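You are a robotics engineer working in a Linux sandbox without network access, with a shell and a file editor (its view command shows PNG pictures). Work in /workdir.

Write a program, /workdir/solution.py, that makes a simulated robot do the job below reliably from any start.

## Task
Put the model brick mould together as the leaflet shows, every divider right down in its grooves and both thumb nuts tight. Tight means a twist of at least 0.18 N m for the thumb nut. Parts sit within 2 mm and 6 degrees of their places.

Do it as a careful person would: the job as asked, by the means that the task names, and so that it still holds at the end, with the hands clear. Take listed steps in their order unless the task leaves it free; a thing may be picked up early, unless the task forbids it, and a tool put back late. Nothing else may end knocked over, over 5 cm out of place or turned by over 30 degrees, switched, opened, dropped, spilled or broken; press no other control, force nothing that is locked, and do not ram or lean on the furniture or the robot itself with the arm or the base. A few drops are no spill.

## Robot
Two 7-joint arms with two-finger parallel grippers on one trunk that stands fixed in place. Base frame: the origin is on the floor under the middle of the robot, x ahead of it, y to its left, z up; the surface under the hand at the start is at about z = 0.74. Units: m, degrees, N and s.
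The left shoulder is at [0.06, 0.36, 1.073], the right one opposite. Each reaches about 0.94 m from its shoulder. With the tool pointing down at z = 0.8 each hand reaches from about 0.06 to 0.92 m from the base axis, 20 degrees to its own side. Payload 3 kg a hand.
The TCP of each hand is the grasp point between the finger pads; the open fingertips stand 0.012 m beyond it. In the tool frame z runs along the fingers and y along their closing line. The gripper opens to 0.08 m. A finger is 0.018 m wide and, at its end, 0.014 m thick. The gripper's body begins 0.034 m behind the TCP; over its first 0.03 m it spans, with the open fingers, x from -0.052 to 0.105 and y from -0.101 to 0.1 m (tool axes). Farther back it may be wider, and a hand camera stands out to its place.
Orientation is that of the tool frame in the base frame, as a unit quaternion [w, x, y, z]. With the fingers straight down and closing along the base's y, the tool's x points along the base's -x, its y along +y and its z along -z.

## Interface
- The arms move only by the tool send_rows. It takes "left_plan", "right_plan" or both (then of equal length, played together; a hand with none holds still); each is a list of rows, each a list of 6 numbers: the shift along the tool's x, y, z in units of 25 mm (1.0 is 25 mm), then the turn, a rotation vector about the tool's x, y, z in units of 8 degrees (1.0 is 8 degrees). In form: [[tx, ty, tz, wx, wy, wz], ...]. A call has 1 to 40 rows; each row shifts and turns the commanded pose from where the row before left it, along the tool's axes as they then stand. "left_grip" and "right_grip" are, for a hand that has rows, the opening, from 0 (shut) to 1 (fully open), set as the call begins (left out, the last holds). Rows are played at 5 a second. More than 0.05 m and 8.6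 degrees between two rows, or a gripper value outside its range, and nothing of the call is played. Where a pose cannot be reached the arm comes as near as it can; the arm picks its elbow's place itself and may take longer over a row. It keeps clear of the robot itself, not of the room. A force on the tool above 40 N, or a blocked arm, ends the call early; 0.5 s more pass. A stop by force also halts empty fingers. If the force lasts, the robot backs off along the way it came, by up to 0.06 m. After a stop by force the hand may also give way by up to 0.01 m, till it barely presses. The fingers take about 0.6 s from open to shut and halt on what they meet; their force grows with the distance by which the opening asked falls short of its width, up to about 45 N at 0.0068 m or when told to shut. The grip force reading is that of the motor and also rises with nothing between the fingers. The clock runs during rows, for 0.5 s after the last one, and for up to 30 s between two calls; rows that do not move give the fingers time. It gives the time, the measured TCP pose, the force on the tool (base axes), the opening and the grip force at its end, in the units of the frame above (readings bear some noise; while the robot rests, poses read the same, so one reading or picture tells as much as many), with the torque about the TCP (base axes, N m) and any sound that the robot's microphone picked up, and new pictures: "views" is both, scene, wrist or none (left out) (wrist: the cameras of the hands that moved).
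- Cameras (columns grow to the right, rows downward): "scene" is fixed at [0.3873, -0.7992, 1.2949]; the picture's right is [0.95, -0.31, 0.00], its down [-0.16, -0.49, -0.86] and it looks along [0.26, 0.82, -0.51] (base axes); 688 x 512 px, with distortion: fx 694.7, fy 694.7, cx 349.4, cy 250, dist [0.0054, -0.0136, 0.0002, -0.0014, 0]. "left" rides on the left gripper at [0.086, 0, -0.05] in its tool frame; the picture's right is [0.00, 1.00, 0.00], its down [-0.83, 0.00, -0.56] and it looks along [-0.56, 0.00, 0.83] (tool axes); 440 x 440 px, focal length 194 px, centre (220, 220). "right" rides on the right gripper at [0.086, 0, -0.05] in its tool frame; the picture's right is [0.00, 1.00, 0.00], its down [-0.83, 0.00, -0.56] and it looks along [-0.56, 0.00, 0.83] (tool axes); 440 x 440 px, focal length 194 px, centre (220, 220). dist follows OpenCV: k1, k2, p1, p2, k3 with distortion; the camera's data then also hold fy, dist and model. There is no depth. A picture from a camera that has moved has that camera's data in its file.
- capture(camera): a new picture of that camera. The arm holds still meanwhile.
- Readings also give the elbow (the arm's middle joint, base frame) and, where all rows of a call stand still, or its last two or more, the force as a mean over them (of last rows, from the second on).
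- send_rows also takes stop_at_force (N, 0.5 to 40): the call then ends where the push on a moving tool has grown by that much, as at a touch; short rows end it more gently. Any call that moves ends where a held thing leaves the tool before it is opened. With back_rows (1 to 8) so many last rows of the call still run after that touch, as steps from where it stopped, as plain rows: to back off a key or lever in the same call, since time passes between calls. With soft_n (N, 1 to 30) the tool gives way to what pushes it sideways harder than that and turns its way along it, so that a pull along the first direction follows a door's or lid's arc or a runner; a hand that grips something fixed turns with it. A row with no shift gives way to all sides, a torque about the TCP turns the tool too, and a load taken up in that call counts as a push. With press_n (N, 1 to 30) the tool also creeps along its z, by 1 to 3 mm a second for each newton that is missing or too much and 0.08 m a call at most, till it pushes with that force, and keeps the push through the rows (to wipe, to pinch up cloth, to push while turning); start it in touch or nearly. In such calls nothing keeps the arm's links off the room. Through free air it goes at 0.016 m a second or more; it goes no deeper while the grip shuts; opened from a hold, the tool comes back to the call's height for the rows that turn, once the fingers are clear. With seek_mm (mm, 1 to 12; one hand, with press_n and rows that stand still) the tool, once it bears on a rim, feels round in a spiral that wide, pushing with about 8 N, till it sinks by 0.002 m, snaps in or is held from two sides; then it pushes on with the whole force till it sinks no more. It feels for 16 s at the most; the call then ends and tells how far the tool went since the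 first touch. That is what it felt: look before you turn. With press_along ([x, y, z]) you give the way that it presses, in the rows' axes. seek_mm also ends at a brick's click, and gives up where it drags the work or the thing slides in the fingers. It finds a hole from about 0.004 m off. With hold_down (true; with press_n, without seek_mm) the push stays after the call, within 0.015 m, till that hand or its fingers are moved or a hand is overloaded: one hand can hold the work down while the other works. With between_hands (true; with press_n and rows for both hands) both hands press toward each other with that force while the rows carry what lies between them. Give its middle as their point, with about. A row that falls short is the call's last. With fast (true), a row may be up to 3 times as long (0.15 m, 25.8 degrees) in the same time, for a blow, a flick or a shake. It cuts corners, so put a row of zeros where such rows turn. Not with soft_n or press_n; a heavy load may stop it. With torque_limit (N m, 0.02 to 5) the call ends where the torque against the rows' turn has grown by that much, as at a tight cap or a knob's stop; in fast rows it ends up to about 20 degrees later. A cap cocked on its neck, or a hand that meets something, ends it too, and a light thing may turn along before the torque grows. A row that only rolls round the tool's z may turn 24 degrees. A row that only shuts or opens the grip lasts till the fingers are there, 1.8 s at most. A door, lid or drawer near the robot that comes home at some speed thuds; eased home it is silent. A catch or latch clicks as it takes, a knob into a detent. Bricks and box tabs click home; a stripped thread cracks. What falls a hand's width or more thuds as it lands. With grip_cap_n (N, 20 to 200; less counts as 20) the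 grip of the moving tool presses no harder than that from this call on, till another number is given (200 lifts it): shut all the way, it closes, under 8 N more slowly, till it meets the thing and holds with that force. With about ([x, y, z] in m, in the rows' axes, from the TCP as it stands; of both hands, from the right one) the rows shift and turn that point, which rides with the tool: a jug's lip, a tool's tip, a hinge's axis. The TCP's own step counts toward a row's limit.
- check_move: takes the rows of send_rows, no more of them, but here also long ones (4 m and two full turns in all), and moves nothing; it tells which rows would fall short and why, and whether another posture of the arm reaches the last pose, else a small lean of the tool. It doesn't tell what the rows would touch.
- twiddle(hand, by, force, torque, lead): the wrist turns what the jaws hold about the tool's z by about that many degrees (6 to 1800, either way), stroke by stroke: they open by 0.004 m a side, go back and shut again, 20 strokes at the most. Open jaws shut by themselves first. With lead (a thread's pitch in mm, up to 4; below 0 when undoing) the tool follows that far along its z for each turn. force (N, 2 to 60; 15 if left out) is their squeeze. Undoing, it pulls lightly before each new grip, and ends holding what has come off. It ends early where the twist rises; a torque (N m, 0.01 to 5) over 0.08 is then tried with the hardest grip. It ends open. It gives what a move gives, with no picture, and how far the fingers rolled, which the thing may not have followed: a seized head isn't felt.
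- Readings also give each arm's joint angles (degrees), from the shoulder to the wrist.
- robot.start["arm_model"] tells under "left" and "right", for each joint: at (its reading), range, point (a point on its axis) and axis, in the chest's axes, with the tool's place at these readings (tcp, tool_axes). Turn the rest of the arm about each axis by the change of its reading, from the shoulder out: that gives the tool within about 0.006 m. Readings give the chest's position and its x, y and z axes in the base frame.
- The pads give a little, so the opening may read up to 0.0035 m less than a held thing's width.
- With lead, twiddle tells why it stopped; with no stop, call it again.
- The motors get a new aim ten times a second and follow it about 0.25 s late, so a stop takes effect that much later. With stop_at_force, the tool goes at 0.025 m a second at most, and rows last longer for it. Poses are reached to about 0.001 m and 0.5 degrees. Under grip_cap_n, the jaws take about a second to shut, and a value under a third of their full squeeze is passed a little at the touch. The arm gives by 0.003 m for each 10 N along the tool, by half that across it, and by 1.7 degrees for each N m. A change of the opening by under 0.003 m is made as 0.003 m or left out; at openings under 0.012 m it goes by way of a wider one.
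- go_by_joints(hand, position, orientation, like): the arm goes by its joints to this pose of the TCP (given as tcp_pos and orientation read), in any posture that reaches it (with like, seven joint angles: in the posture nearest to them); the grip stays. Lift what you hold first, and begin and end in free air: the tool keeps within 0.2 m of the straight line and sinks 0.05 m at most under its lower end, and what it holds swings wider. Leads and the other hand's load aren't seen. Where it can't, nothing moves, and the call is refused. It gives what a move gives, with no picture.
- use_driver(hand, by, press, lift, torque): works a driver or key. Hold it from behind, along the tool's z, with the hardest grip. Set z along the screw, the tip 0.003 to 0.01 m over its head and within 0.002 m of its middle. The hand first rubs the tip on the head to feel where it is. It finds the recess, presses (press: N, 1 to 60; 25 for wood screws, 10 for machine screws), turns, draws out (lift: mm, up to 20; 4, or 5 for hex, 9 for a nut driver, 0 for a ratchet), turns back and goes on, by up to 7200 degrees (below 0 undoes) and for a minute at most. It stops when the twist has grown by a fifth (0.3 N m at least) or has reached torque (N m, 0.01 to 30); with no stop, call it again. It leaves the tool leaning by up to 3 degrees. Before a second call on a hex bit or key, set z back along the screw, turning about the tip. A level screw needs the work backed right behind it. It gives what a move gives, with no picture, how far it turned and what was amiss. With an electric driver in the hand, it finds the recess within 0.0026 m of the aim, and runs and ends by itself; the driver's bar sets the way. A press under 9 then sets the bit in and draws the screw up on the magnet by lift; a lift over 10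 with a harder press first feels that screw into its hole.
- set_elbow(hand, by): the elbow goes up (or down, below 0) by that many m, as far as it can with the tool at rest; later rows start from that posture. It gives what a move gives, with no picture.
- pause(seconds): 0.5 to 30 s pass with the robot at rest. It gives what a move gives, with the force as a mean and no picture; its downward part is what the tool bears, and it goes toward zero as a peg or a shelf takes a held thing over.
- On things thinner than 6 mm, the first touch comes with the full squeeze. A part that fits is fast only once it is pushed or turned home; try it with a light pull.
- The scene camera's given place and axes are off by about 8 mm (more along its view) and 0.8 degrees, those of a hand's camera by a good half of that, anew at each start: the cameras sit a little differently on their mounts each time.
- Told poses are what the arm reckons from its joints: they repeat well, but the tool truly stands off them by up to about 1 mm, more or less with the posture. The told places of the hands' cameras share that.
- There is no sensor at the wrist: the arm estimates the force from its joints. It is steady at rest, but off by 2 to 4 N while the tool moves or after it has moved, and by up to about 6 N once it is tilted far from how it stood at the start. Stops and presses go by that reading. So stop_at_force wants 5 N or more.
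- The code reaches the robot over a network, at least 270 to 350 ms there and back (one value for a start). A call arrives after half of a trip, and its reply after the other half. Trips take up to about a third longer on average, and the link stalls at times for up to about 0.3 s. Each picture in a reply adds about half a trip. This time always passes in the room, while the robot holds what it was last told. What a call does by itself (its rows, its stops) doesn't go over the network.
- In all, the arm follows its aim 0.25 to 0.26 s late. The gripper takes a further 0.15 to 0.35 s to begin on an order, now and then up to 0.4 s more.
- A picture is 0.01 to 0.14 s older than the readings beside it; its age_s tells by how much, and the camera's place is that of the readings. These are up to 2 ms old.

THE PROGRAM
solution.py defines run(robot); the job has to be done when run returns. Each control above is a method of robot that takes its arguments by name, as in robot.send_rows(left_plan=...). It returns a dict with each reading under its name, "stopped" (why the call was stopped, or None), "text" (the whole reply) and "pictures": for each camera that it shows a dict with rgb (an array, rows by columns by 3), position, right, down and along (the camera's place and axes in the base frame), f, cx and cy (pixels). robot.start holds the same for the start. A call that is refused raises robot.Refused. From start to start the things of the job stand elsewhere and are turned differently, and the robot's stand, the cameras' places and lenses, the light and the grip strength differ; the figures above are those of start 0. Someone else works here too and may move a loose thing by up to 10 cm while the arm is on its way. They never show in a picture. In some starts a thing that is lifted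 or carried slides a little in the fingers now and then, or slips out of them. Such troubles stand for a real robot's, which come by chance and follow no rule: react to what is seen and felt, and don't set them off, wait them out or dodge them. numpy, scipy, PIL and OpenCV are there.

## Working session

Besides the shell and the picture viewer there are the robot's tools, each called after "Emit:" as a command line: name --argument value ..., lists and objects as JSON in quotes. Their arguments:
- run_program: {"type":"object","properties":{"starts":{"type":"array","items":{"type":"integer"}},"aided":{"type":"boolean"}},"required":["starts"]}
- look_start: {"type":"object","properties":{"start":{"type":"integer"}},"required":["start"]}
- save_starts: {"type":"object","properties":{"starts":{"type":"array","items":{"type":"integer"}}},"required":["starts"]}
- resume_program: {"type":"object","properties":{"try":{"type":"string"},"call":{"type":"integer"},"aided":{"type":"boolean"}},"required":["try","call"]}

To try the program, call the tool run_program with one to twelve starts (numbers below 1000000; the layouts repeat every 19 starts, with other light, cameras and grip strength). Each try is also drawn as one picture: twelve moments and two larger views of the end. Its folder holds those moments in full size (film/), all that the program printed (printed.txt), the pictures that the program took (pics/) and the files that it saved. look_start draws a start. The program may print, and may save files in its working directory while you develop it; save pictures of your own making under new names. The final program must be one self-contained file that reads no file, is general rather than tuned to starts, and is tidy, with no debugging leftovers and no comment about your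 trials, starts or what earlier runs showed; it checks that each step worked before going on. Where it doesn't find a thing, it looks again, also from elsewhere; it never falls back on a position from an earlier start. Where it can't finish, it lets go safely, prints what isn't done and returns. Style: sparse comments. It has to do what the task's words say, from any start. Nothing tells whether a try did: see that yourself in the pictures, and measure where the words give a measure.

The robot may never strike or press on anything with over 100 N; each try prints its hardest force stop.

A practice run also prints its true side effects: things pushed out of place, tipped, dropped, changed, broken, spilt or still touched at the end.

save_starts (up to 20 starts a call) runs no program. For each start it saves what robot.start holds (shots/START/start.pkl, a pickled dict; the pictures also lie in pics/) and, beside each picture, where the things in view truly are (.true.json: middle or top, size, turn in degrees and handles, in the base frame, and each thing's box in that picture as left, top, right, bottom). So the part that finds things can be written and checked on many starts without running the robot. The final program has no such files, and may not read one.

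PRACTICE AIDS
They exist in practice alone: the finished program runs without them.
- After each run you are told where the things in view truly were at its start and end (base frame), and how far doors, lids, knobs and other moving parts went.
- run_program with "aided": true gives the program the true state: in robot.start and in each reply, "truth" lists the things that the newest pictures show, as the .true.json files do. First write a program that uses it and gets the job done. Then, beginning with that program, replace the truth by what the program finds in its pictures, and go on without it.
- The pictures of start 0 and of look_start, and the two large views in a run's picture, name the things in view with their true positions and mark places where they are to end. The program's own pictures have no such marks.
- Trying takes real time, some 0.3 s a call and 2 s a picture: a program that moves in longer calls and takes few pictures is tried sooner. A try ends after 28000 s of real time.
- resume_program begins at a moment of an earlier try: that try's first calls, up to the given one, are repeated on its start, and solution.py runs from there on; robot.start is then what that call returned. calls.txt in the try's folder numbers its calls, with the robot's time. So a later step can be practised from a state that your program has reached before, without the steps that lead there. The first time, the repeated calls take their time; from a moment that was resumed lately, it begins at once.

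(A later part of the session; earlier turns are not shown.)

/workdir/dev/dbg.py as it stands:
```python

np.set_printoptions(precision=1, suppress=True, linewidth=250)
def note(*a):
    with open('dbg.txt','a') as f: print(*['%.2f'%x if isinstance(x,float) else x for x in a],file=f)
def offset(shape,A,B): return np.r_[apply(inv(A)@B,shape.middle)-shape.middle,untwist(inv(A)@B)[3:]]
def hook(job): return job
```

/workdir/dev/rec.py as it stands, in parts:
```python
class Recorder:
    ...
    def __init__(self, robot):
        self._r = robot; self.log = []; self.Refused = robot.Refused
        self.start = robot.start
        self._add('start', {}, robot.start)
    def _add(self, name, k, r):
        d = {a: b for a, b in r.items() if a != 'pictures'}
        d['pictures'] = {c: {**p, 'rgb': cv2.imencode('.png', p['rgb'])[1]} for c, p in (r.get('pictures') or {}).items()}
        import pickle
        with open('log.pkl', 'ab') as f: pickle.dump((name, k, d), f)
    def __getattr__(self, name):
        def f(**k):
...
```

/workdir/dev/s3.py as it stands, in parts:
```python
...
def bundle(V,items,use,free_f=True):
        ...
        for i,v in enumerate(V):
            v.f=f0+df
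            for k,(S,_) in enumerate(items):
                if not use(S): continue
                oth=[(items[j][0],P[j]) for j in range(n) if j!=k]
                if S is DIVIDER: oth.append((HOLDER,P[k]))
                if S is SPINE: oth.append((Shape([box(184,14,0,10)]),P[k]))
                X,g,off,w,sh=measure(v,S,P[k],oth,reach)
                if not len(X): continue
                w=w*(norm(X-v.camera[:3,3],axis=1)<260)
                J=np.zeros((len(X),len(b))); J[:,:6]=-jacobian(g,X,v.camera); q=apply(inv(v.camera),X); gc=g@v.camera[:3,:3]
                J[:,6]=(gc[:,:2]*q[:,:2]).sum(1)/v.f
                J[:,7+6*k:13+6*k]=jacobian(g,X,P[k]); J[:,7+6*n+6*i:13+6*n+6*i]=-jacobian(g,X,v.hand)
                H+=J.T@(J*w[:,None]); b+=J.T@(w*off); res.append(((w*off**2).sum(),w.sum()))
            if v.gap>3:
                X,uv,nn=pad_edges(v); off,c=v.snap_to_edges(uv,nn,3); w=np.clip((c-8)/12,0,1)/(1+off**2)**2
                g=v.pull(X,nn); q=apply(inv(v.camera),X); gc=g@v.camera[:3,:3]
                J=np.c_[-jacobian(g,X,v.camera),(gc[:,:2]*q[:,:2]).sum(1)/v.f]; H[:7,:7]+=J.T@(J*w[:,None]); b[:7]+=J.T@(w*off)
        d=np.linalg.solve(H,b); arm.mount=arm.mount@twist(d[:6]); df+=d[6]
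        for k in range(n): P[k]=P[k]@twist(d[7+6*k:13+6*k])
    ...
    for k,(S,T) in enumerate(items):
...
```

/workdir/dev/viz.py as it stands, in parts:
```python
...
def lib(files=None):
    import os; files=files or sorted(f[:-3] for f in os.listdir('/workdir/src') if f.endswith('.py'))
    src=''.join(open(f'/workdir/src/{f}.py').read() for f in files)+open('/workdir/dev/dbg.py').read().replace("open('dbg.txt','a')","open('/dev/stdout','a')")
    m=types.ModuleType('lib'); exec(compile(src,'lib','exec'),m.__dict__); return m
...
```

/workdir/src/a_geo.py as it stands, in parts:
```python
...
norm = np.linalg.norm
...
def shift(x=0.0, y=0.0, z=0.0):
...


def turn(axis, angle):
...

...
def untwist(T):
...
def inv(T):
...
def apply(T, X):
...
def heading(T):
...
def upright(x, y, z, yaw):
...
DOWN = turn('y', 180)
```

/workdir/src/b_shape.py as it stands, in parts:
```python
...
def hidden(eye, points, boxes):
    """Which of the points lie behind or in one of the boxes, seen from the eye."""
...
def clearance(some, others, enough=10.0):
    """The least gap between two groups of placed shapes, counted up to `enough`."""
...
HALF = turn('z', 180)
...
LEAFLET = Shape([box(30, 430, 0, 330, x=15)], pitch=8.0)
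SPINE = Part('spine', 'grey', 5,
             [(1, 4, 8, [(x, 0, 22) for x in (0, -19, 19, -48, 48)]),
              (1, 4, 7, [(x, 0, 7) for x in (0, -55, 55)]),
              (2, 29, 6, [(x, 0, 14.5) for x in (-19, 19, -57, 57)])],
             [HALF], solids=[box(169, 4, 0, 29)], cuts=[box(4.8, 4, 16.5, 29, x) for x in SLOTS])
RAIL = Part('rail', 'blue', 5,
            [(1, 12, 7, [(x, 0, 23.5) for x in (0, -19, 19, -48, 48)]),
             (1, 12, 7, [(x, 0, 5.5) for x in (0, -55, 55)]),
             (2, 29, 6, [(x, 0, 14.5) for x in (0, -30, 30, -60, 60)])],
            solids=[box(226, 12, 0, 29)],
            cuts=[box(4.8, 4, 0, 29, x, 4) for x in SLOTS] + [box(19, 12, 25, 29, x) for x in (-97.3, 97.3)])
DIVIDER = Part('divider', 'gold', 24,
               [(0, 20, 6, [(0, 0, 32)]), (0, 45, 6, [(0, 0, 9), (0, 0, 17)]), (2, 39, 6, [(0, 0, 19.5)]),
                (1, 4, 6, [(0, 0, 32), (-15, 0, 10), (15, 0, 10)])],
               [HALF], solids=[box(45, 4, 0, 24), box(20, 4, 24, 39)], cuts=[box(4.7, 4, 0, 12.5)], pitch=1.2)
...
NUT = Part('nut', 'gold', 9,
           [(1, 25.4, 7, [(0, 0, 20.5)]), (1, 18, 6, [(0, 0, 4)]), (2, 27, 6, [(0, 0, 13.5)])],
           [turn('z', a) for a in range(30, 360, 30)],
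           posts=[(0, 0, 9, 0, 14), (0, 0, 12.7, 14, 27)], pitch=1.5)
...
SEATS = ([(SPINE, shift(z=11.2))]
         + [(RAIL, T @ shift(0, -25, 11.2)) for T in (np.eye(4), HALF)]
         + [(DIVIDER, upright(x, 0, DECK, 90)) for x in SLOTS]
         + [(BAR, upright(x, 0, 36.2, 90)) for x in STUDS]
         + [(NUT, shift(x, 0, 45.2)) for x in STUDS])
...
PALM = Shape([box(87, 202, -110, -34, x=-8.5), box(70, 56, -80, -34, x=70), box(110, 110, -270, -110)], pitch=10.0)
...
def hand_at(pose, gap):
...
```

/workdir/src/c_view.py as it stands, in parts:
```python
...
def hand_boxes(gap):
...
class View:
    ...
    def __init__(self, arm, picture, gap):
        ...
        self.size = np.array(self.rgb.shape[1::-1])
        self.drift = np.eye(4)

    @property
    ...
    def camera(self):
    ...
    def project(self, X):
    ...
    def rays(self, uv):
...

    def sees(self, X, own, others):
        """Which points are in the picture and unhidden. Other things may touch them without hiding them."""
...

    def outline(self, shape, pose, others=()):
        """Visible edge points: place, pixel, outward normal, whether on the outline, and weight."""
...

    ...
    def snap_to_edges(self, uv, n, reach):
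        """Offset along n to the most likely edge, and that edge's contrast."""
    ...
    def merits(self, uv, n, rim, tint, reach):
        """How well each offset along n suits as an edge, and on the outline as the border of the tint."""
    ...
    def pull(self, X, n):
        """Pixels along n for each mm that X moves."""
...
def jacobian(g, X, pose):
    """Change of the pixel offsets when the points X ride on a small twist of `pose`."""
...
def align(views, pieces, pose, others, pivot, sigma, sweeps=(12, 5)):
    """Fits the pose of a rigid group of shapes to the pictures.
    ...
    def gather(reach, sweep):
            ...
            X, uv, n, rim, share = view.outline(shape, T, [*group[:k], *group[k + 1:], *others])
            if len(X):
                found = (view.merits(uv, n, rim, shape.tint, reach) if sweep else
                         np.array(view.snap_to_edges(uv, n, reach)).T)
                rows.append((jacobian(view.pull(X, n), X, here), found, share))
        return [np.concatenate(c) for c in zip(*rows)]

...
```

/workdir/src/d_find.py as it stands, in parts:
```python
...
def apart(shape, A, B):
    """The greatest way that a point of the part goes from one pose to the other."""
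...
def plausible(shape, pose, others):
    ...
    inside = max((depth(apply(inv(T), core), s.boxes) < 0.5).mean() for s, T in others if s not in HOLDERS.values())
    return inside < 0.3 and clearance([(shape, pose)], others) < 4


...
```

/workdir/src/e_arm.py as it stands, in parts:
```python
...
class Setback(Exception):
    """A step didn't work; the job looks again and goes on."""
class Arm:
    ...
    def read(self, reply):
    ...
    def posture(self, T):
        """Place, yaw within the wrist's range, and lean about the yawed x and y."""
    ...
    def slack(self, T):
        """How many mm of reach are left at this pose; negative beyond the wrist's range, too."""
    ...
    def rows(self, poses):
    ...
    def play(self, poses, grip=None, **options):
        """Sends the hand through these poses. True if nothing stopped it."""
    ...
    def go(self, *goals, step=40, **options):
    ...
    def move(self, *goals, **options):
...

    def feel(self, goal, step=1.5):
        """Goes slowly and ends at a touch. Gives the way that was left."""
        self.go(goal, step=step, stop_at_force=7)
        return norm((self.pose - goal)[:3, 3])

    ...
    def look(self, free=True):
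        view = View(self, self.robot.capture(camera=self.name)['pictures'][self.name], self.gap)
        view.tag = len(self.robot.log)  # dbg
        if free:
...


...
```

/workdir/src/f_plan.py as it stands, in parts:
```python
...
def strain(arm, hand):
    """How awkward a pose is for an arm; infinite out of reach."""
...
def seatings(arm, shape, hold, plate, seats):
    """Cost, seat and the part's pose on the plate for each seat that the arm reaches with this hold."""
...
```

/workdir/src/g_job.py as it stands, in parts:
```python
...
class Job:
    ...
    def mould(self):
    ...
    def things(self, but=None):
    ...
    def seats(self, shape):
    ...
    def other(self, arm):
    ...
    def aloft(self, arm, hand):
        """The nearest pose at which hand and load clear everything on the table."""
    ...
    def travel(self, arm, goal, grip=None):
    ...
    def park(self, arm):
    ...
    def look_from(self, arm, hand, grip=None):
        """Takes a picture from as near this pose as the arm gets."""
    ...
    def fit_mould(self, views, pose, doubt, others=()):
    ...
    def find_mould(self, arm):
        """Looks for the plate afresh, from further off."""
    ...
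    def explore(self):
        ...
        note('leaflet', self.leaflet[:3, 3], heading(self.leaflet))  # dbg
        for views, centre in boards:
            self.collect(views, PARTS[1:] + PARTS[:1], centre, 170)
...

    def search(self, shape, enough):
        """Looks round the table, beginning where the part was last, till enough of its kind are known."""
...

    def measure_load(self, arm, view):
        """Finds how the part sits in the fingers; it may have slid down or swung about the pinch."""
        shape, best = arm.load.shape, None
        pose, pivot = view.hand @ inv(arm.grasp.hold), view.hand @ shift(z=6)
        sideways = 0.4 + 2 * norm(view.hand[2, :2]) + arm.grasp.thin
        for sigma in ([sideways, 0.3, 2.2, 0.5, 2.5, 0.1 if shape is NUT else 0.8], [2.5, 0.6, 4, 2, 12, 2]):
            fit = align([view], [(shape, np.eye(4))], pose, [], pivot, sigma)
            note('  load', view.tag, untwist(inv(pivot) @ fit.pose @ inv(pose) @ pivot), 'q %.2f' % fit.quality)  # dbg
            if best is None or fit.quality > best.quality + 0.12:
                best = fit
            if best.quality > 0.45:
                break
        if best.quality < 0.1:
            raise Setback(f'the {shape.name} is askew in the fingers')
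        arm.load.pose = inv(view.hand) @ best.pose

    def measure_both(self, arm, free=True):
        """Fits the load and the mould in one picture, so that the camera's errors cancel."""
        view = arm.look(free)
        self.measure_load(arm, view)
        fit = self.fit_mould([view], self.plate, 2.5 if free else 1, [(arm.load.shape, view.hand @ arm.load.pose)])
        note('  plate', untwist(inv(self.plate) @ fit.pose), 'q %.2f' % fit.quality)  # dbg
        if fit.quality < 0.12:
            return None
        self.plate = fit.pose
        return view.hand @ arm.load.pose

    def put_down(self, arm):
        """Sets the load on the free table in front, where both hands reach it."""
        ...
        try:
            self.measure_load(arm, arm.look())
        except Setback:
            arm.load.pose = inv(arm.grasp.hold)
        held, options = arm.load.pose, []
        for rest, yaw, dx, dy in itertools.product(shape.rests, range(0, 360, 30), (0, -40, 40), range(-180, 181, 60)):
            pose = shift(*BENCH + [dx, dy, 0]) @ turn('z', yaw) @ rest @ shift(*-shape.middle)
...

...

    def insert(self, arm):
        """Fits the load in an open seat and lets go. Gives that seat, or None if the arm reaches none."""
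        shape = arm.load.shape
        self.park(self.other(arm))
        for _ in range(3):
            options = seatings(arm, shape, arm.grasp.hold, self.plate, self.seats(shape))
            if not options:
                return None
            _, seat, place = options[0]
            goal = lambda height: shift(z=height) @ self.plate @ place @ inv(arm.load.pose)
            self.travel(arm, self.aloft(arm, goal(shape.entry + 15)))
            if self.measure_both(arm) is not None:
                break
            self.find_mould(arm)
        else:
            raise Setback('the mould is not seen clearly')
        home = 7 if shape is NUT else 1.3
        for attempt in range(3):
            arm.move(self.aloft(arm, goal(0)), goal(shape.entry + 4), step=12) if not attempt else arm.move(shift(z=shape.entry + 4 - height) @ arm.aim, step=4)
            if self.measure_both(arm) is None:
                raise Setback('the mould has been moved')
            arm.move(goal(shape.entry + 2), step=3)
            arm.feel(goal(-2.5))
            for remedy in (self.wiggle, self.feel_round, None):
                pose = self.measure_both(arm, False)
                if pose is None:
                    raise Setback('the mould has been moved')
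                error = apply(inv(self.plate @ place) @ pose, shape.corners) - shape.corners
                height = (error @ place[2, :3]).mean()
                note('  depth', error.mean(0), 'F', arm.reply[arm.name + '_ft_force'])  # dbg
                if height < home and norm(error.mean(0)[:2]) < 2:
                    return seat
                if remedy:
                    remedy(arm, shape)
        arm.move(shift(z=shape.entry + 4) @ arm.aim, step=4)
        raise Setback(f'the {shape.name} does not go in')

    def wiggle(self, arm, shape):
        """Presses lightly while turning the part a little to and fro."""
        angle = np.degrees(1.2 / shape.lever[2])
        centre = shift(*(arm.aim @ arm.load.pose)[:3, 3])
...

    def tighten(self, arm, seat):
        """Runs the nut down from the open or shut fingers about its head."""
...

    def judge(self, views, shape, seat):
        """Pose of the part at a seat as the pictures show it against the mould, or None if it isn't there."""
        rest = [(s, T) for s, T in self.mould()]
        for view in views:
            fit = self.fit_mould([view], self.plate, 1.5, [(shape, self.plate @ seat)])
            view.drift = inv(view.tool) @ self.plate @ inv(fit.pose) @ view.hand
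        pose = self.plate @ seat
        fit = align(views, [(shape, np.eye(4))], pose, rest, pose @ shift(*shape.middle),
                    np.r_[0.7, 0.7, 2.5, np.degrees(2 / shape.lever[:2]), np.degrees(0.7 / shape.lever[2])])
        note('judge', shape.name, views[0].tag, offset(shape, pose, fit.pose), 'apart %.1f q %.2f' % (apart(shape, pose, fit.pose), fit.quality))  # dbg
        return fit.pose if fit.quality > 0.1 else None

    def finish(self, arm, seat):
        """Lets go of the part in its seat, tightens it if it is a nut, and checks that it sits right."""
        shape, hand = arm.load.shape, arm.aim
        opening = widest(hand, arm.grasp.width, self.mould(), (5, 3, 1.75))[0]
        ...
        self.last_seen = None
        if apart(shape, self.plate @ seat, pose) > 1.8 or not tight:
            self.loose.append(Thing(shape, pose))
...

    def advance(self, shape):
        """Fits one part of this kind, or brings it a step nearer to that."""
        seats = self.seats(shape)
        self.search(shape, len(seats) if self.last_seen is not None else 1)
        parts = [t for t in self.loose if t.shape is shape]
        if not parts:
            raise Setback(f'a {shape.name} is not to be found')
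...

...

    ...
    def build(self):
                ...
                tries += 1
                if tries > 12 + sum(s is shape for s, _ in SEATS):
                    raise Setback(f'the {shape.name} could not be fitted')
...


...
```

View /workdir/m1.png

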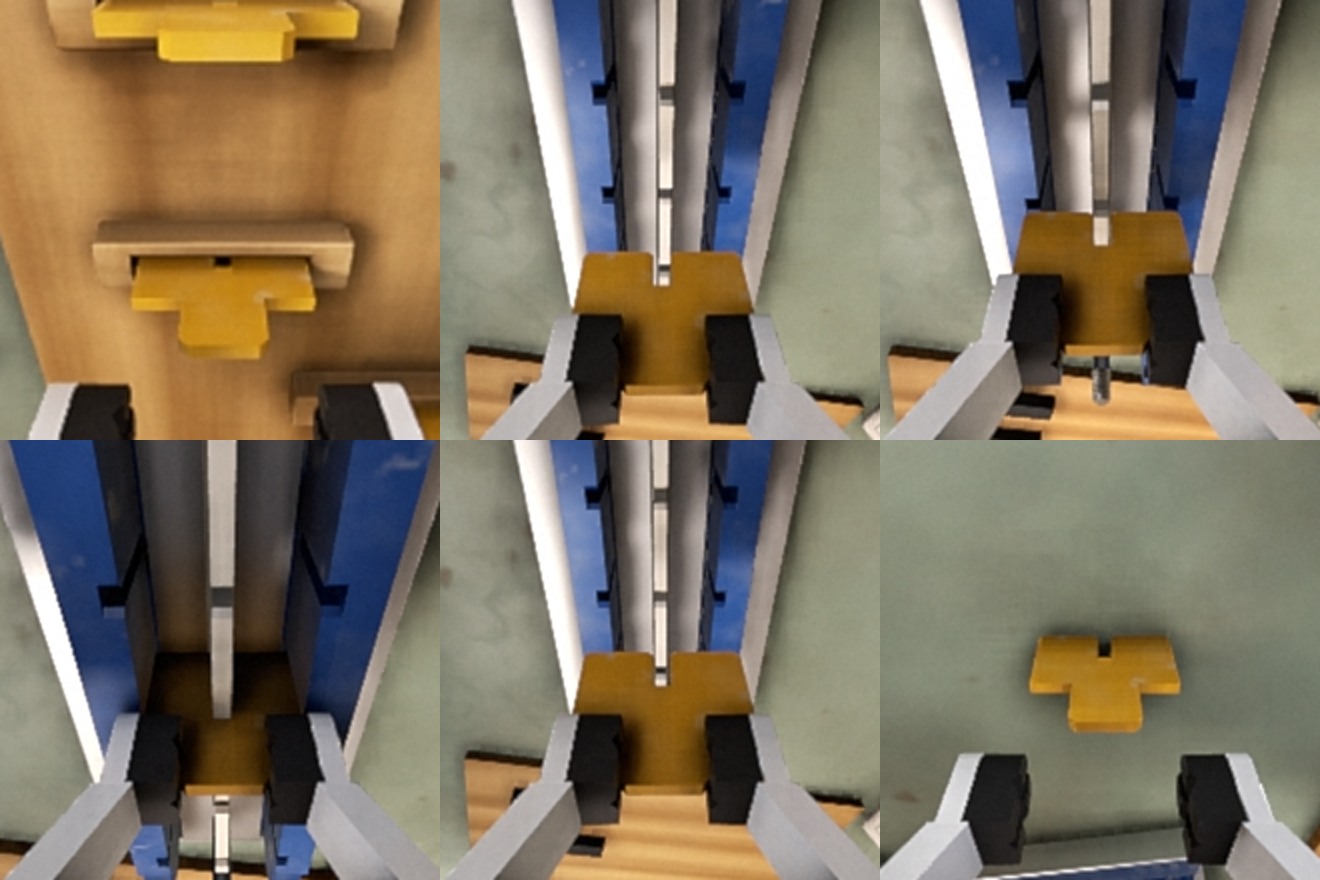

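```bash
cd /workdir; cp -r src src_v1; python3 - <<'E'
def sub(p,a,b,cnt=1):
    s=open(p).read(); assert a in s,(p,a); open(p,'w').write(s.replace(a,b,cnt))
def between(p,a,b,new):
    s=open(p).read(); i=s.index(a); j=s.index(b,i); open(p,'w').write(s[:i]+new+s[j:])
c='src/c_view.py'
sub(c,"        self.drift = np.eye(4)\n","        self.drift, self.load = np.eye(4), []\n")
between(c,"    def sees(self","    def outline(",'''    def behind(self, X, boxes, pose):
        """Which of the points lie behind these placed boxes."""
        eye, points = apply(inv(pose), self.camera[:3, 3]), apply(inv(pose), X)
        found = hidden(eye, points, np.array([[boxes.min((0, 1)), boxes.max((0, 1))]]))
        found[found] = hidden(eye, points[found], boxes)
        return found

    def sees(self, X, own, others):
        """Which points are in the picture and unhidden. Other things may touch them without hiding them."""
        eye, uv = self.camera[:3, 3], self.project(X)
        ok = ((uv > 4) & (uv < self.size - 5)).all(1) & (apply(inv(self.camera), X)[:, 2] > 15)
        nearer = X + 2.5 * (eye - X) / norm(eye - X, axis=1, keepdims=True)
        others = [*others, *((s, self.hand @ T) for s, T in self.load)]
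        for boxes, pose, P in [(hand_boxes(self.gap), self.hand, X), (*own, X)] + [(s.boxes, T, nearer) for s, T in others]:
            ok[ok] = ~self.behind(P[ok], boxes, pose)
        return ok

    def shows(self, uv, things):
        """Which of the pixels fall on one of the things."""
        far = self.camera[:3, 3] + 800 * self.rays(uv)
        return np.any([self.behind(far, shape.boxes, pose) for shape, pose in things], 0)

''')
sub(c,'''            if len(X):
                found = (view.merits(uv, n, rim, shape.tint, reach) if sweep else
                         np.array(view.snap_to_edges(uv, n, reach)).T)
                rows.append((jacobian(view.pull(X, n), X, here), found, share))
''','''            if not len(X):
                continue
            if sweep:
                rim[rim] = ~view.shows((uv + 2 * n)[rim], [(s, S) for s, S in (*group, *others) if s.tint == shape.tint])
                found = view.merits(uv, n, rim, shape.tint, reach)
            else:
                found = np.array(view.snap_to_edges(uv, n, reach)).T
            rows.append((jacobian(view.pull(X, n), X, here), found, share))
''')
d='src/d_find.py'
sub(d,'''    return inside < 0.3 and clearance([(shape, pose)], others) < 4
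''','''    printed = shape.tint == 'grey' and clearance([(shape, pose)], [(s, T) for s, T in others if s is LEAFLET]) < 10
    return inside < 0.3 and not printed and clearance([(shape, pose)], others) < 4
''')
e='src/e_arm.py'
sub(e,'''    def feel(self, goal, step=1.5):
        """Goes slowly and ends at a touch. Gives the way that was left."""
        self.go(goal, step=step, stop_at_force=7)''','''    def feel(self, goal, step=1.5, force=7):
        """Goes slowly and ends at a touch. Gives the way that was left."""
        self.go(goal, step=step, stop_at_force=force)''')
sub(e,"view.tag = len(self.robot.log)  # dbg","view.tag, view.truth = self.robot.count, self.robot.truth  # dbg")
g='src/g_job.py'
between(g,"    def measure_load(","    def put_down(",'''    def measure_load(self, arm, view):
        """Finds how the part sits in the fingers, where it may have slid or swung. False if it isn't seen."""
        shape, best = arm.load.shape, None
        pose, pivot = view.hand @ arm.load.pose, view.hand @ shift(z=6)
        sideways = 0.4 + 2 * norm(view.hand[2, :2]) + arm.grasp.thin
        for sigma in ([sideways, 0.3, 2.2, 0.5, 2.5, 0.1 if shape is NUT else 0.8], [2.5, 0.6, 4, 2, 12, 2]):
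            fit = align([view], [(shape, np.eye(4))], pose, self.mould(), pivot, sigma)
            note('  load', view.tag, untwist(inv(pivot) @ fit.pose @ arm.grasp.hold @ shift(z=6)), 'q %.2f' % fit.quality)  # dbg
            if best is None or fit.quality > best.quality + 0.12:
                best = fit
            if best.quality > 0.4:
                break
        if best.quality > 0.15:
            arm.load.pose = inv(view.hand) @ best.pose
        view.load = [tuple(arm.load)]
        return best.quality > 0.1

    def measure_both(self, arm, views):
        """Fits the load and the mould in the same picture, so that the camera's errors cancel."""
        dump(self, 'both', arm, views)  # dbg
        self.measure_load(arm, views[-1])
        fit = self.fit_mould(views, self.plate, 2.5)
        note('  plate', untwist(inv(self.plate) @ fit.pose), 'q %.2f' % fit.quality, *versus(views[-1], fit.pose, arm.load.shape, views[-1].hand @ arm.load.pose))  # dbg
        if fit.quality > 0.12:
            self.plate = fit.pose
        return fit.quality > 0.12

''')
sub(g,'''        try:
            self.measure_load(arm, arm.look())
        except Setback:
            arm.load.pose = inv(arm.grasp.hold)
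''','''        self.measure_load(arm, arm.look())
''')
between(g,"    def insert(","    def tighten(",'''    def insert(self, arm):
        """Lowers the load into an open seat. Gives that seat, or None if the arm reaches none."""
        shape = arm.load.shape
        self.park(self.other(arm))

        def goal(height):
            return shift(z=height) @ self.plate @ place @ inv(arm.load.pose)

        for attempt in range(4):
            options = seatings(arm, shape, arm.grasp.hold, self.plate, self.seats(shape))
            if not options:
                return None
            _, seat, place = options[0]
            over = self.aloft(arm, goal(shape.entry + 15))
            self.travel(arm, max((over @ shift(x) for x in (25, 12, 0)), key=lambda T: min(arm.slack(T), 8)))
            views = [arm.look()]
            if not self.measure_both(arm, views):
                self.find_mould(arm)
                continue
            arm.move(self.aloft(arm, goal(0)), goal(shape.entry + 4), step=12)
            if not self.measure_both(arm, [*views, arm.look()]):
                continue
            arm.move(goal(shape.entry + 2), step=3)
            arm.feel(goal(-2), force=12)
            for sway in (0.8, 1.6 + 0.4 * attempt, None):
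                view = arm.look(False)
                self.measure_both(arm, [view])
                error = apply(inv(self.plate) @ view.hand @ arm.load.pose, shape.middle) - apply(place, shape.middle)
                note('  depth', error, 'F', arm.reply[arm.name + '_ft_force'])  # dbg
                if error[2] < (7.5 if shape is NUT else 1.3) and norm(error[:2]) < 2:
                    return seat
                if sway:
                    self.wiggle(arm, sway)
            arm.move(shift(z=shape.entry + 6 - error[2]) @ arm.aim, step=4)
        raise Setback(f'the {shape.name} does not go in')

    def wiggle(self, arm, sway):
        """Presses lightly while working the part to and fro along the plate."""
        angle = np.degrees(0.8 / arm.load.shape.lever[2])
        centre = upright(*(arm.aim @ arm.load.pose)[:3, 3], heading(self.plate))
        poses = [centre @ upright(sway * np.sin(a), 0.6 * np.sin(3 * a), 0, angle * np.sin(2 * a)) @ inv(centre) @ arm.aim
                 for a in np.linspace(0, 2 * np.pi, 29)]
        arm.play(poses, press_n=9, press_along=(-arm.aim[2, :3]).tolist())

    def right_spine(self):
        """The spine may lean in its groove until a divider holds it; a fingertip's edge nudges it upright."""
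        seat = self.built[0][1]
        for _ in range(5):
            hands = [(arm, self.plate @ T @ shift(15, 0, 75) @ DOWN) for arm in self.arms for T in (np.eye(4), HALF)]
            arm, hand = min(hands, key=lambda h: strain(*h) + norm((h[0].aim - h[1])[:3, 3]) / 20)
            pose = self.judge([self.look_from(arm, hand, 80)], SPINE, seat)
            if pose is None:
                self.find_mould(arm)
                continue
            top = apply(inv(self.plate) @ pose, [0, 0, 29])
            if abs(top[1]) < 2.5:
                return
            side, away = np.sign(top[1]), np.sign(self.plate[0, 1])
            face = 3 / np.tan(np.radians(35 if side != away else 55))
            edge = self.plate @ shift(19, side * (abs(top[1]) + 2.5 + face), top[2] - 3)
            tips = [edge @ turn('x', 35 * away) @ DOWN @ shift(0, 54 * away, -12) @ T for T in (np.eye(4), HALF)]
            arm, tip = min(itertools.product(self.arms, tips), key=lambda h: strain(*h))
            note('nudge', arm.name, top, arm.posture(tip))  # dbg
            self.look_from(arm, shift(z=25) @ tip, 80)
            across = shift(*self.plate[:3, 1] * -side * abs(top[1]))
            arm.move(shift(z=4) @ tip, step=10)
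            arm.go(tip, across @ tip, shift(z=6) @ across @ tip, step=1, stop_at_force=12)
        raise Setback('the spine does not stand upright')

''')
between(g,"    def judge(","    def finish(",'''    def judge(self, views, shape, seat):
        """Pose of the part at a seat as the pictures show it against the mould, or None if it isn't there."""
        dump(self, 'judge', views[0].arm, views, shape, seat)  # dbg
        for view in views:
            fit = self.fit_mould([view], self.plate, 2.5, [(shape, self.plate @ seat)] * (shape is not SPINE))
            view.drift = inv(view.tool) @ self.plate @ inv(fit.pose) @ view.hand
        pose, rest = self.plate @ seat, [(s, T) for s, T in self.mould() if not (s is shape is SPINE)]
        sigma = np.r_[0.7, 0.7, 2.5, np.minimum(np.degrees(2 / shape.lever[:2]), 3), np.degrees(0.7 / shape.lever[2])]
        starts = [pose @ shift(z=2) @ turn('x', lean) @ shift(z=-2) for lean in ((0, -12, 12) if shape is SPINE else (0,))]
        fits = [align(views, [(shape, np.eye(4))], T, rest, T @ shift(*shape.middle), sigma) for T in starts]
        fit = max(fits, key=lambda f: f.evidence)
        note('judge', shape.name, views[0].tag, offset(shape, pose, fit.pose), 'apart %.1f q' % apart(shape, pose, fit.pose), [round(float(f.quality), 2) for f in fits], *versus(views[-1], self.plate, shape, fit.pose))  # dbg
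        return fit.pose if fit.quality > -0.1 else None

''')
sub(g,"if apart(shape, self.plate @ seat, pose) > 1.8 or not tight:","if apart(shape, self.plate @ seat, pose) > 1.8 + 9 or not tight:")
sub(g,'''        seats = self.seats(shape)
        self.search(''','''        seats = self.seats(shape)
        if shape in (RAIL, DIVIDER) and not any(s is DIVIDER for s, _ in self.built):
            self.right_spine()
        self.search(''')
sub(g,"for views, centre in boards:","for views, centre in boards[::-1]:")
sub(g,"tries > 12 + sum","tries > 4 + sum")
r='dev/rec.py'
sub(r,"self.log = []","self.count = -1; self.truth = None")
sub(r,"        import pickle\n","        import pickle\n        self.count += 1; self.truth = r.get('truth')\n")
open('dev/dbg.py','a').write('''
def dump(job, kind, arm, views, shape=None, seat=None):
    import pickle
    d = dict(kind=kind, arm=arm.name, mount=arm.mount, bias=arm.bias, colour=arm.table_colour, plate=job.plate,
             views=[(v.tag, v.gap, [(s.name, T) for s, T in v.load]) for v in views], built=[(s.name, T) for s, T in job.built],
             loose=[(t.shape.name, t.pose) for t in job.loose], shape=(shape or arm.load.shape).name, seat=seat,
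             load=arm.load and arm.load.pose, grasp=arm.grasp and tuple(arm.grasp))
    with open('state.pkl', 'ab') as f: pickle.dump(d, f)
def true_place(view, name, near):
    c = [np.array(t['centre']) * 1000 for t in view.truth or [] if t['name'].endswith(name) or name == 'plate' and t['name'] == 'mould plate']
    return min(c, key=lambda p: norm(p - near)) if c else None
def versus(view, plate, shape, pose):
    p, mid = true_place(view, 'plate', 0), apply(pose, shape.middle)
    q = true_place(view, shape.name, mid)
    if p is None or q is None: return []
    p[2] = 742
    return ['| plate err', (plate[:3, 3] - p) @ plate[:3, :3], 'rel err', ((mid - plate[:3, 3]) - (q - p)) @ plate[:3, :3], 'true', (q - p) @ plate[:3, :3]]
''')
E
dev/mk.sh dev/rec.py dev/dbg.py; export OMP_NUM_THREADS=1 OPENBLAS_NUM_THREADS=1; cat > dev/t9.py <<'E'
import sys; sys.path.insert(0,'/workdir/dev')
from viz import *
m=lib(); np.set_printoptions(precision=1,suppress=True)
for yaw in (-95,85):
  plate=m.upright(700,20,742,yaw)
  for side in (1,-1):
    top=np.array([0,6*side,39.6]); away=np.sign(plate[0,1])
    face=3/np.tan(np.radians(35 if side!=away else 55))
    edge=plate@m.shift(19,side*(abs(top[1])+2.5+face),top[2]-3)
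    tip=edge@m.turn('x',35*away)@m.DOWN@m.shift(0,54*away,-12)
    sp=m.shift(z=13.2)@m.turn('x',-12.7*side)@m.shift(z=-2)
    for T in (tip,tip@m.HALF):
        H=m.hand_at(T,80); X=np.concatenate([m.apply(P,s.points) for s,P in H]); low=X[X[:,2].argmin()]
        print(yaw,side,'z axis',T[:3,2],'low',m.apply(m.inv(plate),low),'edge',m.apply(m.inv(plate),edge[:3,3]),'spine %.1f'%m.clearance(H,[(m.SPINE,plate@sp)]),'rails %.1f'%m.clearance(H,[(s,plate@S) for s,S in m.SEATS[1:3]]+[(m.PLATE,plate)]),'palm z %.0f'%m.apply(T,m.PALM.points)[:,2].min())
E
python3 dev/t9.py
```

```text
-95 1 z axis [ 0.6 -0.  -0.8] low [11.5 10.6 36.6] edge [19.  10.6 36.6] spine 0.8 rails 1.4 palm z 789
-95 1 z axis [ 0.6 -0.  -0.8] low [11.5 10.6 36.6] edge [19.  10.6 36.6] spine 0.8 rails 1.4 palm z 789
-95 -1 z axis [ 0.6 -0.  -0.8] low [ 11.5 -12.8  36.6] edge [ 19.  -12.8  36.6] spine 0.6 rails 2.5 palm z 789
-95 -1 z axis [ 0.6 -0.  -0.8] low [ 11.5 -12.8  36.6] edge [ 19.  -12.8  36.6] spine 0.6 rails 2.5 palm z 789
85 1 z axis [ 0.6 -0.  -0.8] low [26.5 12.8 36.6] edge [19.  12.8 36.6] spine 0.6 rails 2.5 palm z 789
85 1 z axis [ 0.6 -0.  -0.8] low [26.5 12.8 36.6] edge [19.  12.8 36.6] spine 0.6 rails 2.5 palm z 789
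85 -1 z axis [ 0.6 -0.  -0.8] low [ 26.5 -10.6  36.6] edge [ 19.  -10.6  36.6] spine 0.8 rails 1.4 palm z 789
85 -1 z axis [ 0.6 -0.  -0.8] low [ 26.5 -10.6  36.6] edge [ 19.  -10.6  36.6] spine 0.8 rails 1.4 palm z 789
```

Emit:
run_program --starts '[19,20,22,26,27,29,31,35]' --aided true

```text
start 19: the program ran to its end; ended at 1225 s after 395 calls; force stops 0; side effects: none; picture: runs/011_start19/film.png
truly, at the start (base frame, m): mould plate middle [0.695, 0.023, 0.768], turned -115.0 degrees; slotted spine middle [0.775, 0.305, 0.764], turned -98.0 degrees; mould divider middle [0.579, 0.391, 0.769], turned -98.0 degrees; mould divider middle [0.564, 0.272, 0.769], turned -98.0 degrees; mould divider middle [0.644, 0.383, 0.769], turned -98.0 degrees; mould divider middle [0.628, 0.264, 0.769], turned -98.0 degrees; mould divider middle [0.701, 0.315, 0.769], turned -98.0 degrees; side rail middle [0.749, -0.264, 0.762], turned -92.0 degrees; clamp bar middle [0.636, -0.171, 0.752], turned -92.0 degrees; side rail middle [0.814, -0.266, 0.762], turned -92.0 degrees; clamp bar middle [0.635, -0.231, 0.752], turned -92.0 degrees; thumb nut middle [0.598, -0.295, 0.761], turned -92.0 degrees; thumb nut middle [0.656, -0.346, 0.761], turned -92.0 degrees; divider parts board middle [0.681, 0.318, 0.75], turned -98.0 degrees; clamp parts board middle [0.709, -0.263, 0.744], turned -92.0 degrees
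truly, at the end (base frame, m): mould plate middle [0.695, 0.024, 0.768], turned -116.0 degrees; slotted spine middle [0.695, 0.024, 0.767], turned -116.0 degrees; mould divider middle [0.728, 0.092, 0.777], turned 154.0 degrees; mould divider middle [0.679, -0.01, 0.777], turned 154.0 degrees; mould divider middle [0.712, 0.058, 0.777], turned 154.0 degrees; mould divider middle [0.662, -0.044, 0.777], turned 154.0 degrees; mould divider middle [0.695, 0.024, 0.777], turned 154.0 degrees; side rail middle [0.673, 0.035, 0.767], turned -116.0 degrees; clamp bar middle [0.653, -0.063, 0.782], turned -116.0 degrees; side rail middle [0.718, 0.013, 0.767], turned 64.0 degrees; clamp bar middle [0.738, 0.112, 0.782], turned -116.0 degrees; thumb nut middle [0.653, -0.063, 0.8], turned -115.0 degrees; thumb nut middle [0.737, 0.111, 0.8], turned -138.0 degrees; divider parts board middle [0.681, 0.318, 0.75], turned -98.0 degrees; clamp parts board middle [0.709, -0.263, 0.744], turned -92.0 degrees
the bar does not go in
The mould is together and both nuts are tight.

start 20: the program ran to its end; ended at 1047 s after 324 calls; force stops 0; side effects: none; picture: runs/011_start20/film.png
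truly, at the start (base frame, m): mould plate middle [0.722, -0.024, 0.768], turned -97.0 degrees; slotted spine middle [0.83, 0.259, 0.764], turned -94.0 degrees; mould divider middle [0.63, 0.332, 0.769], turned -94.0 degrees; mould divider middle [0.622, 0.212, 0.769], turned -94.0 degrees; mould divider middle [0.695, 0.328, 0.769], turned -94.0 degrees; mould divider middle [0.687, 0.208, 0.769], turned -94.0 degrees; mould divider middle [0.756, 0.264, 0.769], turned -94.0 degrees; side rail middle [0.803, -0.318, 0.762], turned -91.0 degrees; clamp bar middle [0.69, -0.226, 0.752], turned -91.0 degrees; side rail middle [0.868, -0.319, 0.762], turned -91.0 degrees; clamp bar middle [0.689, -0.286, 0.752], turned -91.0 degrees; thumb nut middle [0.653, -0.35, 0.761], turned -91.0 degrees; thumb nut middle [0.712, -0.401, 0.761], turned -91.0 degrees; clamp parts board middle [0.763, -0.317, 0.744], turned -91.0 degrees; divider parts board middle [0.736, 0.265, 0.75], turned -94.0 degrees
truly, at the end (base frame, m): mould plate middle [0.717, -0.023, 0.768], turned -96.0 degrees; slotted spine middle [0.717, -0.023, 0.767], turned -96.0 degrees; mould divider middle [0.709, -0.098, 0.777], turned 174.0 degrees; mould divider middle [0.717, -0.023, 0.777], turned 174.0 degrees; mould divider middle [0.725, 0.053, 0.777], turned 174.0 degrees; mould divider middle [0.713, -0.061, 0.777], turned 174.0 degrees; mould divider middle [0.721, 0.015, 0.777], turned 174.0 degrees; side rail middle [0.692, -0.02, 0.767], turned -96.0 degrees; clamp bar middle [0.707, -0.119, 0.782], turned -96.0 degrees; side rail middle [0.742, -0.026, 0.767], turned 84.0 degrees; clamp bar middle [0.728, 0.073, 0.782], turned 84.0 degrees; thumb nut middle [0.707, -0.119, 0.8], turned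 -125.0 degrees; thumb nut middle [0.728, 0.073, 0.8], turned -64.0 degrees
the spine needs another grasp
The mould is together and both nuts are tight.

start 22: the program ran to its end; ended at 1709 s after 605 calls; force stops 0; side effects: none; picture: runs/011_start22/film.png
truly, at the start (base frame, m): mould plate middle [0.66, 0.075, 0.768], turned -110.0 degrees; slotted spine middle [0.79, 0.36, 0.764], turned -89.0 degrees; mould divider middle [0.584, 0.416, 0.769], turned -89.0 degrees; mould divider middle [0.586, 0.296, 0.769], turned -89.0 degrees; mould divider middle [0.649, 0.417, 0.769], turned -89.0 degrees; mould divider middle [0.651, 0.297, 0.769], turned -89.0 degrees; mould divider middle [0.715, 0.358, 0.769], turned -89.0 degrees; side rail middle [0.755, -0.237, 0.762], turned -91.0 degrees; clamp bar middle [0.642, -0.145, 0.752], turned -91.0 degrees; side rail middle [0.82, -0.238, 0.762], turned -91.0 degrees; clamp bar middle [0.641, -0.205, 0.752], turned -91.0 degrees; thumb nut middle [0.605, -0.269, 0.761], turned -91.0 degrees; thumb nut middle [0.664, -0.32, 0.761], turned -91.0 degrees; clamp parts board middle [0.715, -0.236, 0.744], turned -91.0 degrees; divider parts board middle [0.695, 0.358, 0.75], turned -89.0 degrees; mould leaflet middle [0.975, 0.065, 0.873], turned -90.0 degrees
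truly, at the end (base frame, m): mould plate middle [0.658, 0.075, 0.768], turned -109.0 degrees; slotted spine middle [0.659, 0.075, 0.767], turned -109.0 degrees; mould divider middle [0.684, 0.147, 0.777], turned 161.0 degrees; mould divider middle [0.646, 0.039, 0.777], turned 160.0 degrees; mould divider middle [0.671, 0.111, 0.777], turned 160.0 degrees; mould divider middle [0.634, 0.003, 0.777], turned 160.0 degrees; mould divider middle [0.659, 0.075, 0.777], turned 160.0 degrees; side rail middle [0.635, 0.084, 0.767], turned -109.0 degrees; clamp bar middle [0.627, -0.017, 0.782], turned -110.0 degrees; side rail middle [0.682, 0.067, 0.767], turned 71.0 degrees; clamp bar middle [0.691, 0.167, 0.782], turned -109.0 degrees; thumb nut middle [0.626, -0.017, 0.8], turned -104.0 degrees; thumb nut middle [0.691, 0.166, 0.8], turned -131.0 degrees; divider parts board middle [0.695, 0.358, 0.75], turned -89.0 degrees
the spine does not go in
the bar does not go in
the bar does not go in
the bar does not go in
The mould is together and both nuts are tight.

start 26: the program ran to its end; ended at 1219 s after 396 calls; force stops 0; side effects: none; picture: runs/011_start26/film.png
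truly, at the start (base frame, m): mould plate middle [0.666, -0.028, 0.768], turned -77.0 degrees; slotted spine middle [0.773, 0.258, 0.764], turned -93.0 degrees; mould divider middle [0.572, 0.328, 0.769], turned -93.0 degrees; mould divider middle [0.566, 0.208, 0.769], turned -93.0 degrees; mould divider middle [0.636, 0.325, 0.769], turned -93.0 degrees; mould divider middle [0.631, 0.205, 0.769], turned -93.0 degrees; mould divider middle [0.698, 0.262, 0.769], turned -93.0 degrees; side rail middle [0.755, -0.336, 0.762], turned -91.0 degrees; clamp bar middle [0.642, -0.244, 0.752], turned -91.0 degrees; side rail middle [0.82, -0.337, 0.762], turned -91.0 degrees; clamp bar middle [0.641, -0.304, 0.752], turned -91.0 degrees; thumb nut middle [0.605, -0.368, 0.761], turned -91.0 degrees; thumb nut middle [0.664, -0.419, 0.761], turned -91.0 degrees; divider parts board middle [0.678, 0.263, 0.75], turned -93.0 degrees; clamp parts board middle [0.715, -0.335, 0.744], turned -91.0 degrees
truly, at the end (base frame, m): mould plate middle [0.666, -0.029, 0.768], turned -78.0 degrees; slotted spine middle [0.666, -0.029, 0.767], turned -77.0 degrees; mould divider middle [0.65, 0.045, 0.777], turned -167.0 degrees; mould divider middle [0.658, 0.008, 0.777], turned -168.0 degrees; mould divider middle [0.683, -0.103, 0.777], turned -167.0 degrees; mould divider middle [0.666, -0.029, 0.777], turned -167.0 degrees; mould divider middle [0.675, -0.066, 0.777], turned -167.0 degrees; side rail middle [0.641, -0.034, 0.767], turned -77.0 degrees; clamp bar middle [0.645, 0.066, 0.782], turned -77.0 degrees; side rail middle [0.69, -0.023, 0.767], turned 102.0 degrees; clamp bar middle [0.687, -0.123, 0.782], turned -78.0 degrees; thumb nut middle [0.687, -0.123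, 0.8], turned -84.0 degrees; thumb nut middle [0.645, 0.066, 0.8], turned -80.0 degrees; clamp parts board middle [0.715, -0.335, 0.744], turned -91.0 degrees; divider parts board middle [0.678, 0.263, 0.75], turned -93.0 degrees
the bar does not go in
The mould is together and both nuts are tight.

start 27: the program ran to its end; ended at 1287 s after 438 calls; force stops 0; side effects: none; picture: runs/011_start27/film.png
truly, at the start (base frame, m): mould plate middle [0.715, 0.051, 0.768], turned -97.0 degrees; slotted spine middle [0.824, 0.344, 0.764], turned -90.0 degrees; mould divider middle [0.618, 0.404, 0.769], turned -90.0 degrees; mould divider middle [0.619, 0.284, 0.769], turned -90.0 degrees; mould divider middle [0.683, 0.404, 0.769], turned -90.0 degrees; mould divider middle [0.684, 0.284, 0.769], turned -90.0 degrees; mould divider middle [0.749, 0.344, 0.769], turned -90.0 degrees; side rail middle [0.8, -0.22, 0.762], turned -90.0 degrees; clamp bar middle [0.685, -0.13, 0.752], turned -90.0 degrees; side rail middle [0.875, -0.238, 0.762], turned -95.0 degrees; clamp bar middle [0.685, -0.19, 0.752], turned -90.0 degrees; thumb nut middle [0.65, -0.255, 0.761], turned -90.0 degrees; thumb nut middle [0.71, -0.305, 0.761], turned -90.0 degrees; clamp parts board middle [0.76, -0.22, 0.744], turned -90.0 degrees; divider parts board middle [0.729, 0.344, 0.75], turned -90.0 degrees
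truly, at the end (base frame, m): mould plate middle [0.714, 0.05, 0.768], turned -97.0 degrees; slotted spine middle [0.715, 0.05, 0.767], turned -97.0 degrees; mould divider middle [0.723, 0.125, 0.777], turned 173.0 degrees; mould divider middle [0.71, 0.012, 0.777], turned 174.0 degrees; mould divider middle [0.719, 0.087, 0.777], turned 173.0 degrees; mould divider middle [0.706, -0.025, 0.777], turned 173.0 degrees; mould divider middle [0.715, 0.05, 0.777], turned 174.0 degrees; side rail middle [0.69, 0.053, 0.767], turned -97.0 degrees; clamp bar middle [0.703, -0.047, 0.782], turned -97.0 degrees; side rail middle [0.739, 0.047, 0.767], turned 83.0 degrees; clamp bar middle [0.726, 0.146, 0.782], turned 83.0 degrees; thumb nut middle [0.703, -0.047, 0.8], turned -82.0 degrees; thumb nut middle [0.726, 0.146, 0.8], turned 20.0 degrees; divider parts board middle [0.729, 0.344, 0.75], turned -90.0 degrees
the spine does not go in
the nut slipped out of the fingers
The mould is together and both nuts are tight.

start 29: the program ran to its end; ended at 950 s after 403 calls; force stops 0; side effects: none; picture: runs/011_start29/film.png
truly, at the start (base frame, m): mould plate middle [0.678, 0.101, 0.768], turned -101.0 degrees; slotted spine middle [0.786, 0.38, 0.764], turned -98.0 degrees; mould divider middle [0.591, 0.468, 0.769], turned -98.0 degrees; mould divider middle [0.574, 0.349, 0.769], turned -98.0 degrees; mould divider middle [0.655, 0.459, 0.769], turned -98.0 degrees; mould divider middle [0.639, 0.34, 0.769], turned -98.0 degrees; mould divider middle [0.711, 0.391, 0.769], turned -98.0 degrees; side rail middle [0.747, -0.175, 0.762], turned -85.0 degrees; clamp bar middle [0.626, -0.095, 0.752], turned -85.0 degrees; side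 rail middle [0.812, -0.17, 0.762], turned -85.0 degrees; clamp bar middle [0.63, -0.154, 0.752], turned -85.0 degrees; thumb nut middle [0.601, -0.222, 0.761], turned -85.0 degrees; thumb nut middle [0.664, -0.267, 0.761], turned -85.0 degrees; clamp parts board middle [0.708, -0.178, 0.744], turned -85.0 degrees; divider parts board middle [0.692, 0.393, 0.75], turned -98.0 degrees
truly, at the end (base frame, m): mould plate middle [0.681, 0.104, 0.768], turned -101.0 degrees; slotted spine middle [0.681, 0.104, 0.767], turned -101.0 degrees; mould divider middle [0.591, 0.468, 0.769], turned -98.0 degrees; mould divider middle [0.574, 0.349, 0.769], turned -98.0 degrees; mould divider middle [0.655, 0.459, 0.769], turned -98.0 degrees; mould divider middle [0.639, 0.34, 0.769], turned -98.0 degrees; mould divider middle [0.711, 0.391, 0.769], turned -98.0 degrees; side rail middle [0.471, 0.035, 0.754], turned -90.0 degrees; clamp bar middle [0.626, -0.095, 0.752], turned -85.0 degrees; side rail middle [0.812, -0.17, 0.762], turned -85.0 degrees; clamp bar middle [0.63, -0.154, 0.752], turned -85.0 degrees; thumb nut middle [0.601, -0.222, 0.761], turned -85.0 degrees; thumb nut middle [0.664, -0.267, 0.761], turned -85.0 degrees; divider parts board middle [0.692, 0.393, 0.75], turned -98.0 degrees
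the rail does not go in
the rail was missed
the rail does not go in
the rail does not go in
the rail does not go in
the rail does not go in
Giving up: the rail could not be fitted
Not done: rail, rail, divider, divider, divider, divider, divider, bar, bar, nut, nut

start 31: the program ran to its end; ended at 133 s after 59 calls; force stops 0; side effects: none; picture: runs/011_start31/film.png
truly, at the start (base frame, m): mould plate middle [0.669, 0.084, 0.768], turned -92.0 degrees; slotted spine middle [0.803, 0.357, 0.764], turned -88.0 degrees; mould divider middle [0.596, 0.411, 0.769], turned -88.0 degrees; mould divider middle [0.6, 0.291, 0.769], turned -88.0 degrees; mould divider middle [0.661, 0.413, 0.769], turned -88.0 degrees; mould divider middle [0.665, 0.293, 0.769], turned -88.0 degrees; mould divider middle [0.728, 0.355, 0.769], turned -88.0 degrees; side rail middle [0.747, -0.199, 0.762], turned -86.0 degrees; clamp bar middle [0.626, -0.118, 0.752], turned -86.0 degrees; side rail middle [0.812, -0.194, 0.762], turned -86.0 degrees; clamp bar middle [0.63, -0.178, 0.752], turned -86.0 degrees; thumb nut middle [0.6, -0.245, 0.761], turned -86.0 degrees; thumb nut middle [0.663, -0.29, 0.761], turned -86.0 degrees; divider parts board middle [0.708, 0.354, 0.75], turned -88.0 degrees; clamp parts board middle [0.707, -0.202, 0.744], turned -86.0 degrees
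truly, at the end (base frame, m): mould plate middle [0.669, 0.084, 0.768], turned -92.0 degrees; slotted spine middle [0.803, 0.357, 0.764], turned -88.0 degrees; mould divider middle [0.596, 0.411, 0.769], turned -88.0 degrees; mould divider middle [0.6, 0.291, 0.769], turned -88.0 degrees; mould divider middle [0.661, 0.413, 0.769], turned -88.0 degrees; mould divider middle [0.665, 0.293, 0.769], turned -88.0 degrees; mould divider middle [0.728, 0.355, 0.769], turned -88.0 degrees; side rail middle [0.747, -0.199, 0.762], turned -86.0 degrees; clamp bar middle [0.626, -0.118, 0.752], turned -86.0 degrees; side rail middle [0.812, -0.194, 0.762], turned -86.0 degrees; clamp bar middle [0.63, -0.178, 0.752], turned -86.0 degrees; thumb nut middle [0.6, -0.245, 0.761], turned -86.0 degrees; thumb nut middle [0.663, -0.29, 0.761], turned -86.0 degrees; divider parts board middle [0.708, 0.354, 0.75], turned -88.0 degrees
Giving up: the mould plate is not to be seen
Not done: spine, rail, rail, divider, divider, divider, divider, divider, bar, bar, nut, nut

start 35: the program ran to its end; ended at 792 s after 346 calls; force stops 0; side effects: none; picture: runs/011_start35/film.png
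truly, at the start (base frame, m): mould plate middle [0.674, 0.108, 0.768], turned -75.0 degrees; slotted spine middle [0.802, 0.395, 0.764], turned -95.0 degrees; mould divider middle [0.603, 0.473, 0.769], turned -95.0 degrees; mould divider middle [0.592, 0.354, 0.769], turned -95.0 degrees; mould divider middle [0.668, 0.468, 0.769], turned -95.0 degrees; mould divider middle [0.657, 0.348, 0.769], turned -95.0 degrees; mould divider middle [0.727, 0.402, 0.769], turned -95.0 degrees; side rail middle [0.75, -0.17, 0.762], turned -90.0 degrees; clamp bar middle [0.635, -0.08, 0.752], turned -90.0 degrees; side rail middle [0.815, -0.17, 0.762], turned -90.0 degrees; clamp bar middle [0.635, -0.14, 0.752], turned -90.0 degrees; thumb nut middle [0.6, -0.205, 0.761], turned -90.0 degrees; thumb nut middle [0.66, -0.255, 0.761], turned -90.0 degrees; divider parts board middle [0.707, 0.404, 0.75], turned -95.0 degrees; clamp parts board middle [0.71, -0.17, 0.744], turned -90.0 degrees; mould leaflet middle [0.983, 0.131, 0.873], turned -90.0 degrees
truly, at the end (base frame, m): mould plate middle [0.675, 0.109, 0.768], turned -75.0 degrees; slotted spine middle [0.469, 0.031, 0.754], turned -90.0 degrees; mould divider middle [0.603, 0.473, 0.769], turned -95.0 degrees; mould divider middle [0.592, 0.354, 0.769], turned -95.0 degrees; mould divider middle [0.668, 0.468, 0.769], turned -95.0 degrees; mould divider middle [0.657, 0.348, 0.769], turned -95.0 degrees; mould divider middle [0.727, 0.402, 0.769], turned -95.0 degrees; side rail middle [0.75, -0.17, 0.762], turned -90.0 degrees; clamp bar middle [0.635, -0.08, 0.752], turned -90.0 degrees; side rail middle [0.815, -0.17, 0.762], turned -90.0 degrees; clamp bar middle [0.635, -0.14, 0.752], turned -90.0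 degrees; thumb nut middle [0.6, -0.205, 0.761], turned -90.0 degrees; thumb nut middle [0.66, -0.255, 0.761], turned -90.0 degrees; divider parts board middle [0.707, 0.404, 0.75], turned -95.0 degrees
the spine does not go in
the spine does not go in
the spine does not go in
the spine does not go in
the spine does not go in
Giving up: the spine could not be fitted
Not done: spine, rail, rail, divider, divider, divider, divider, divider, bar, bar, nut, nut
```

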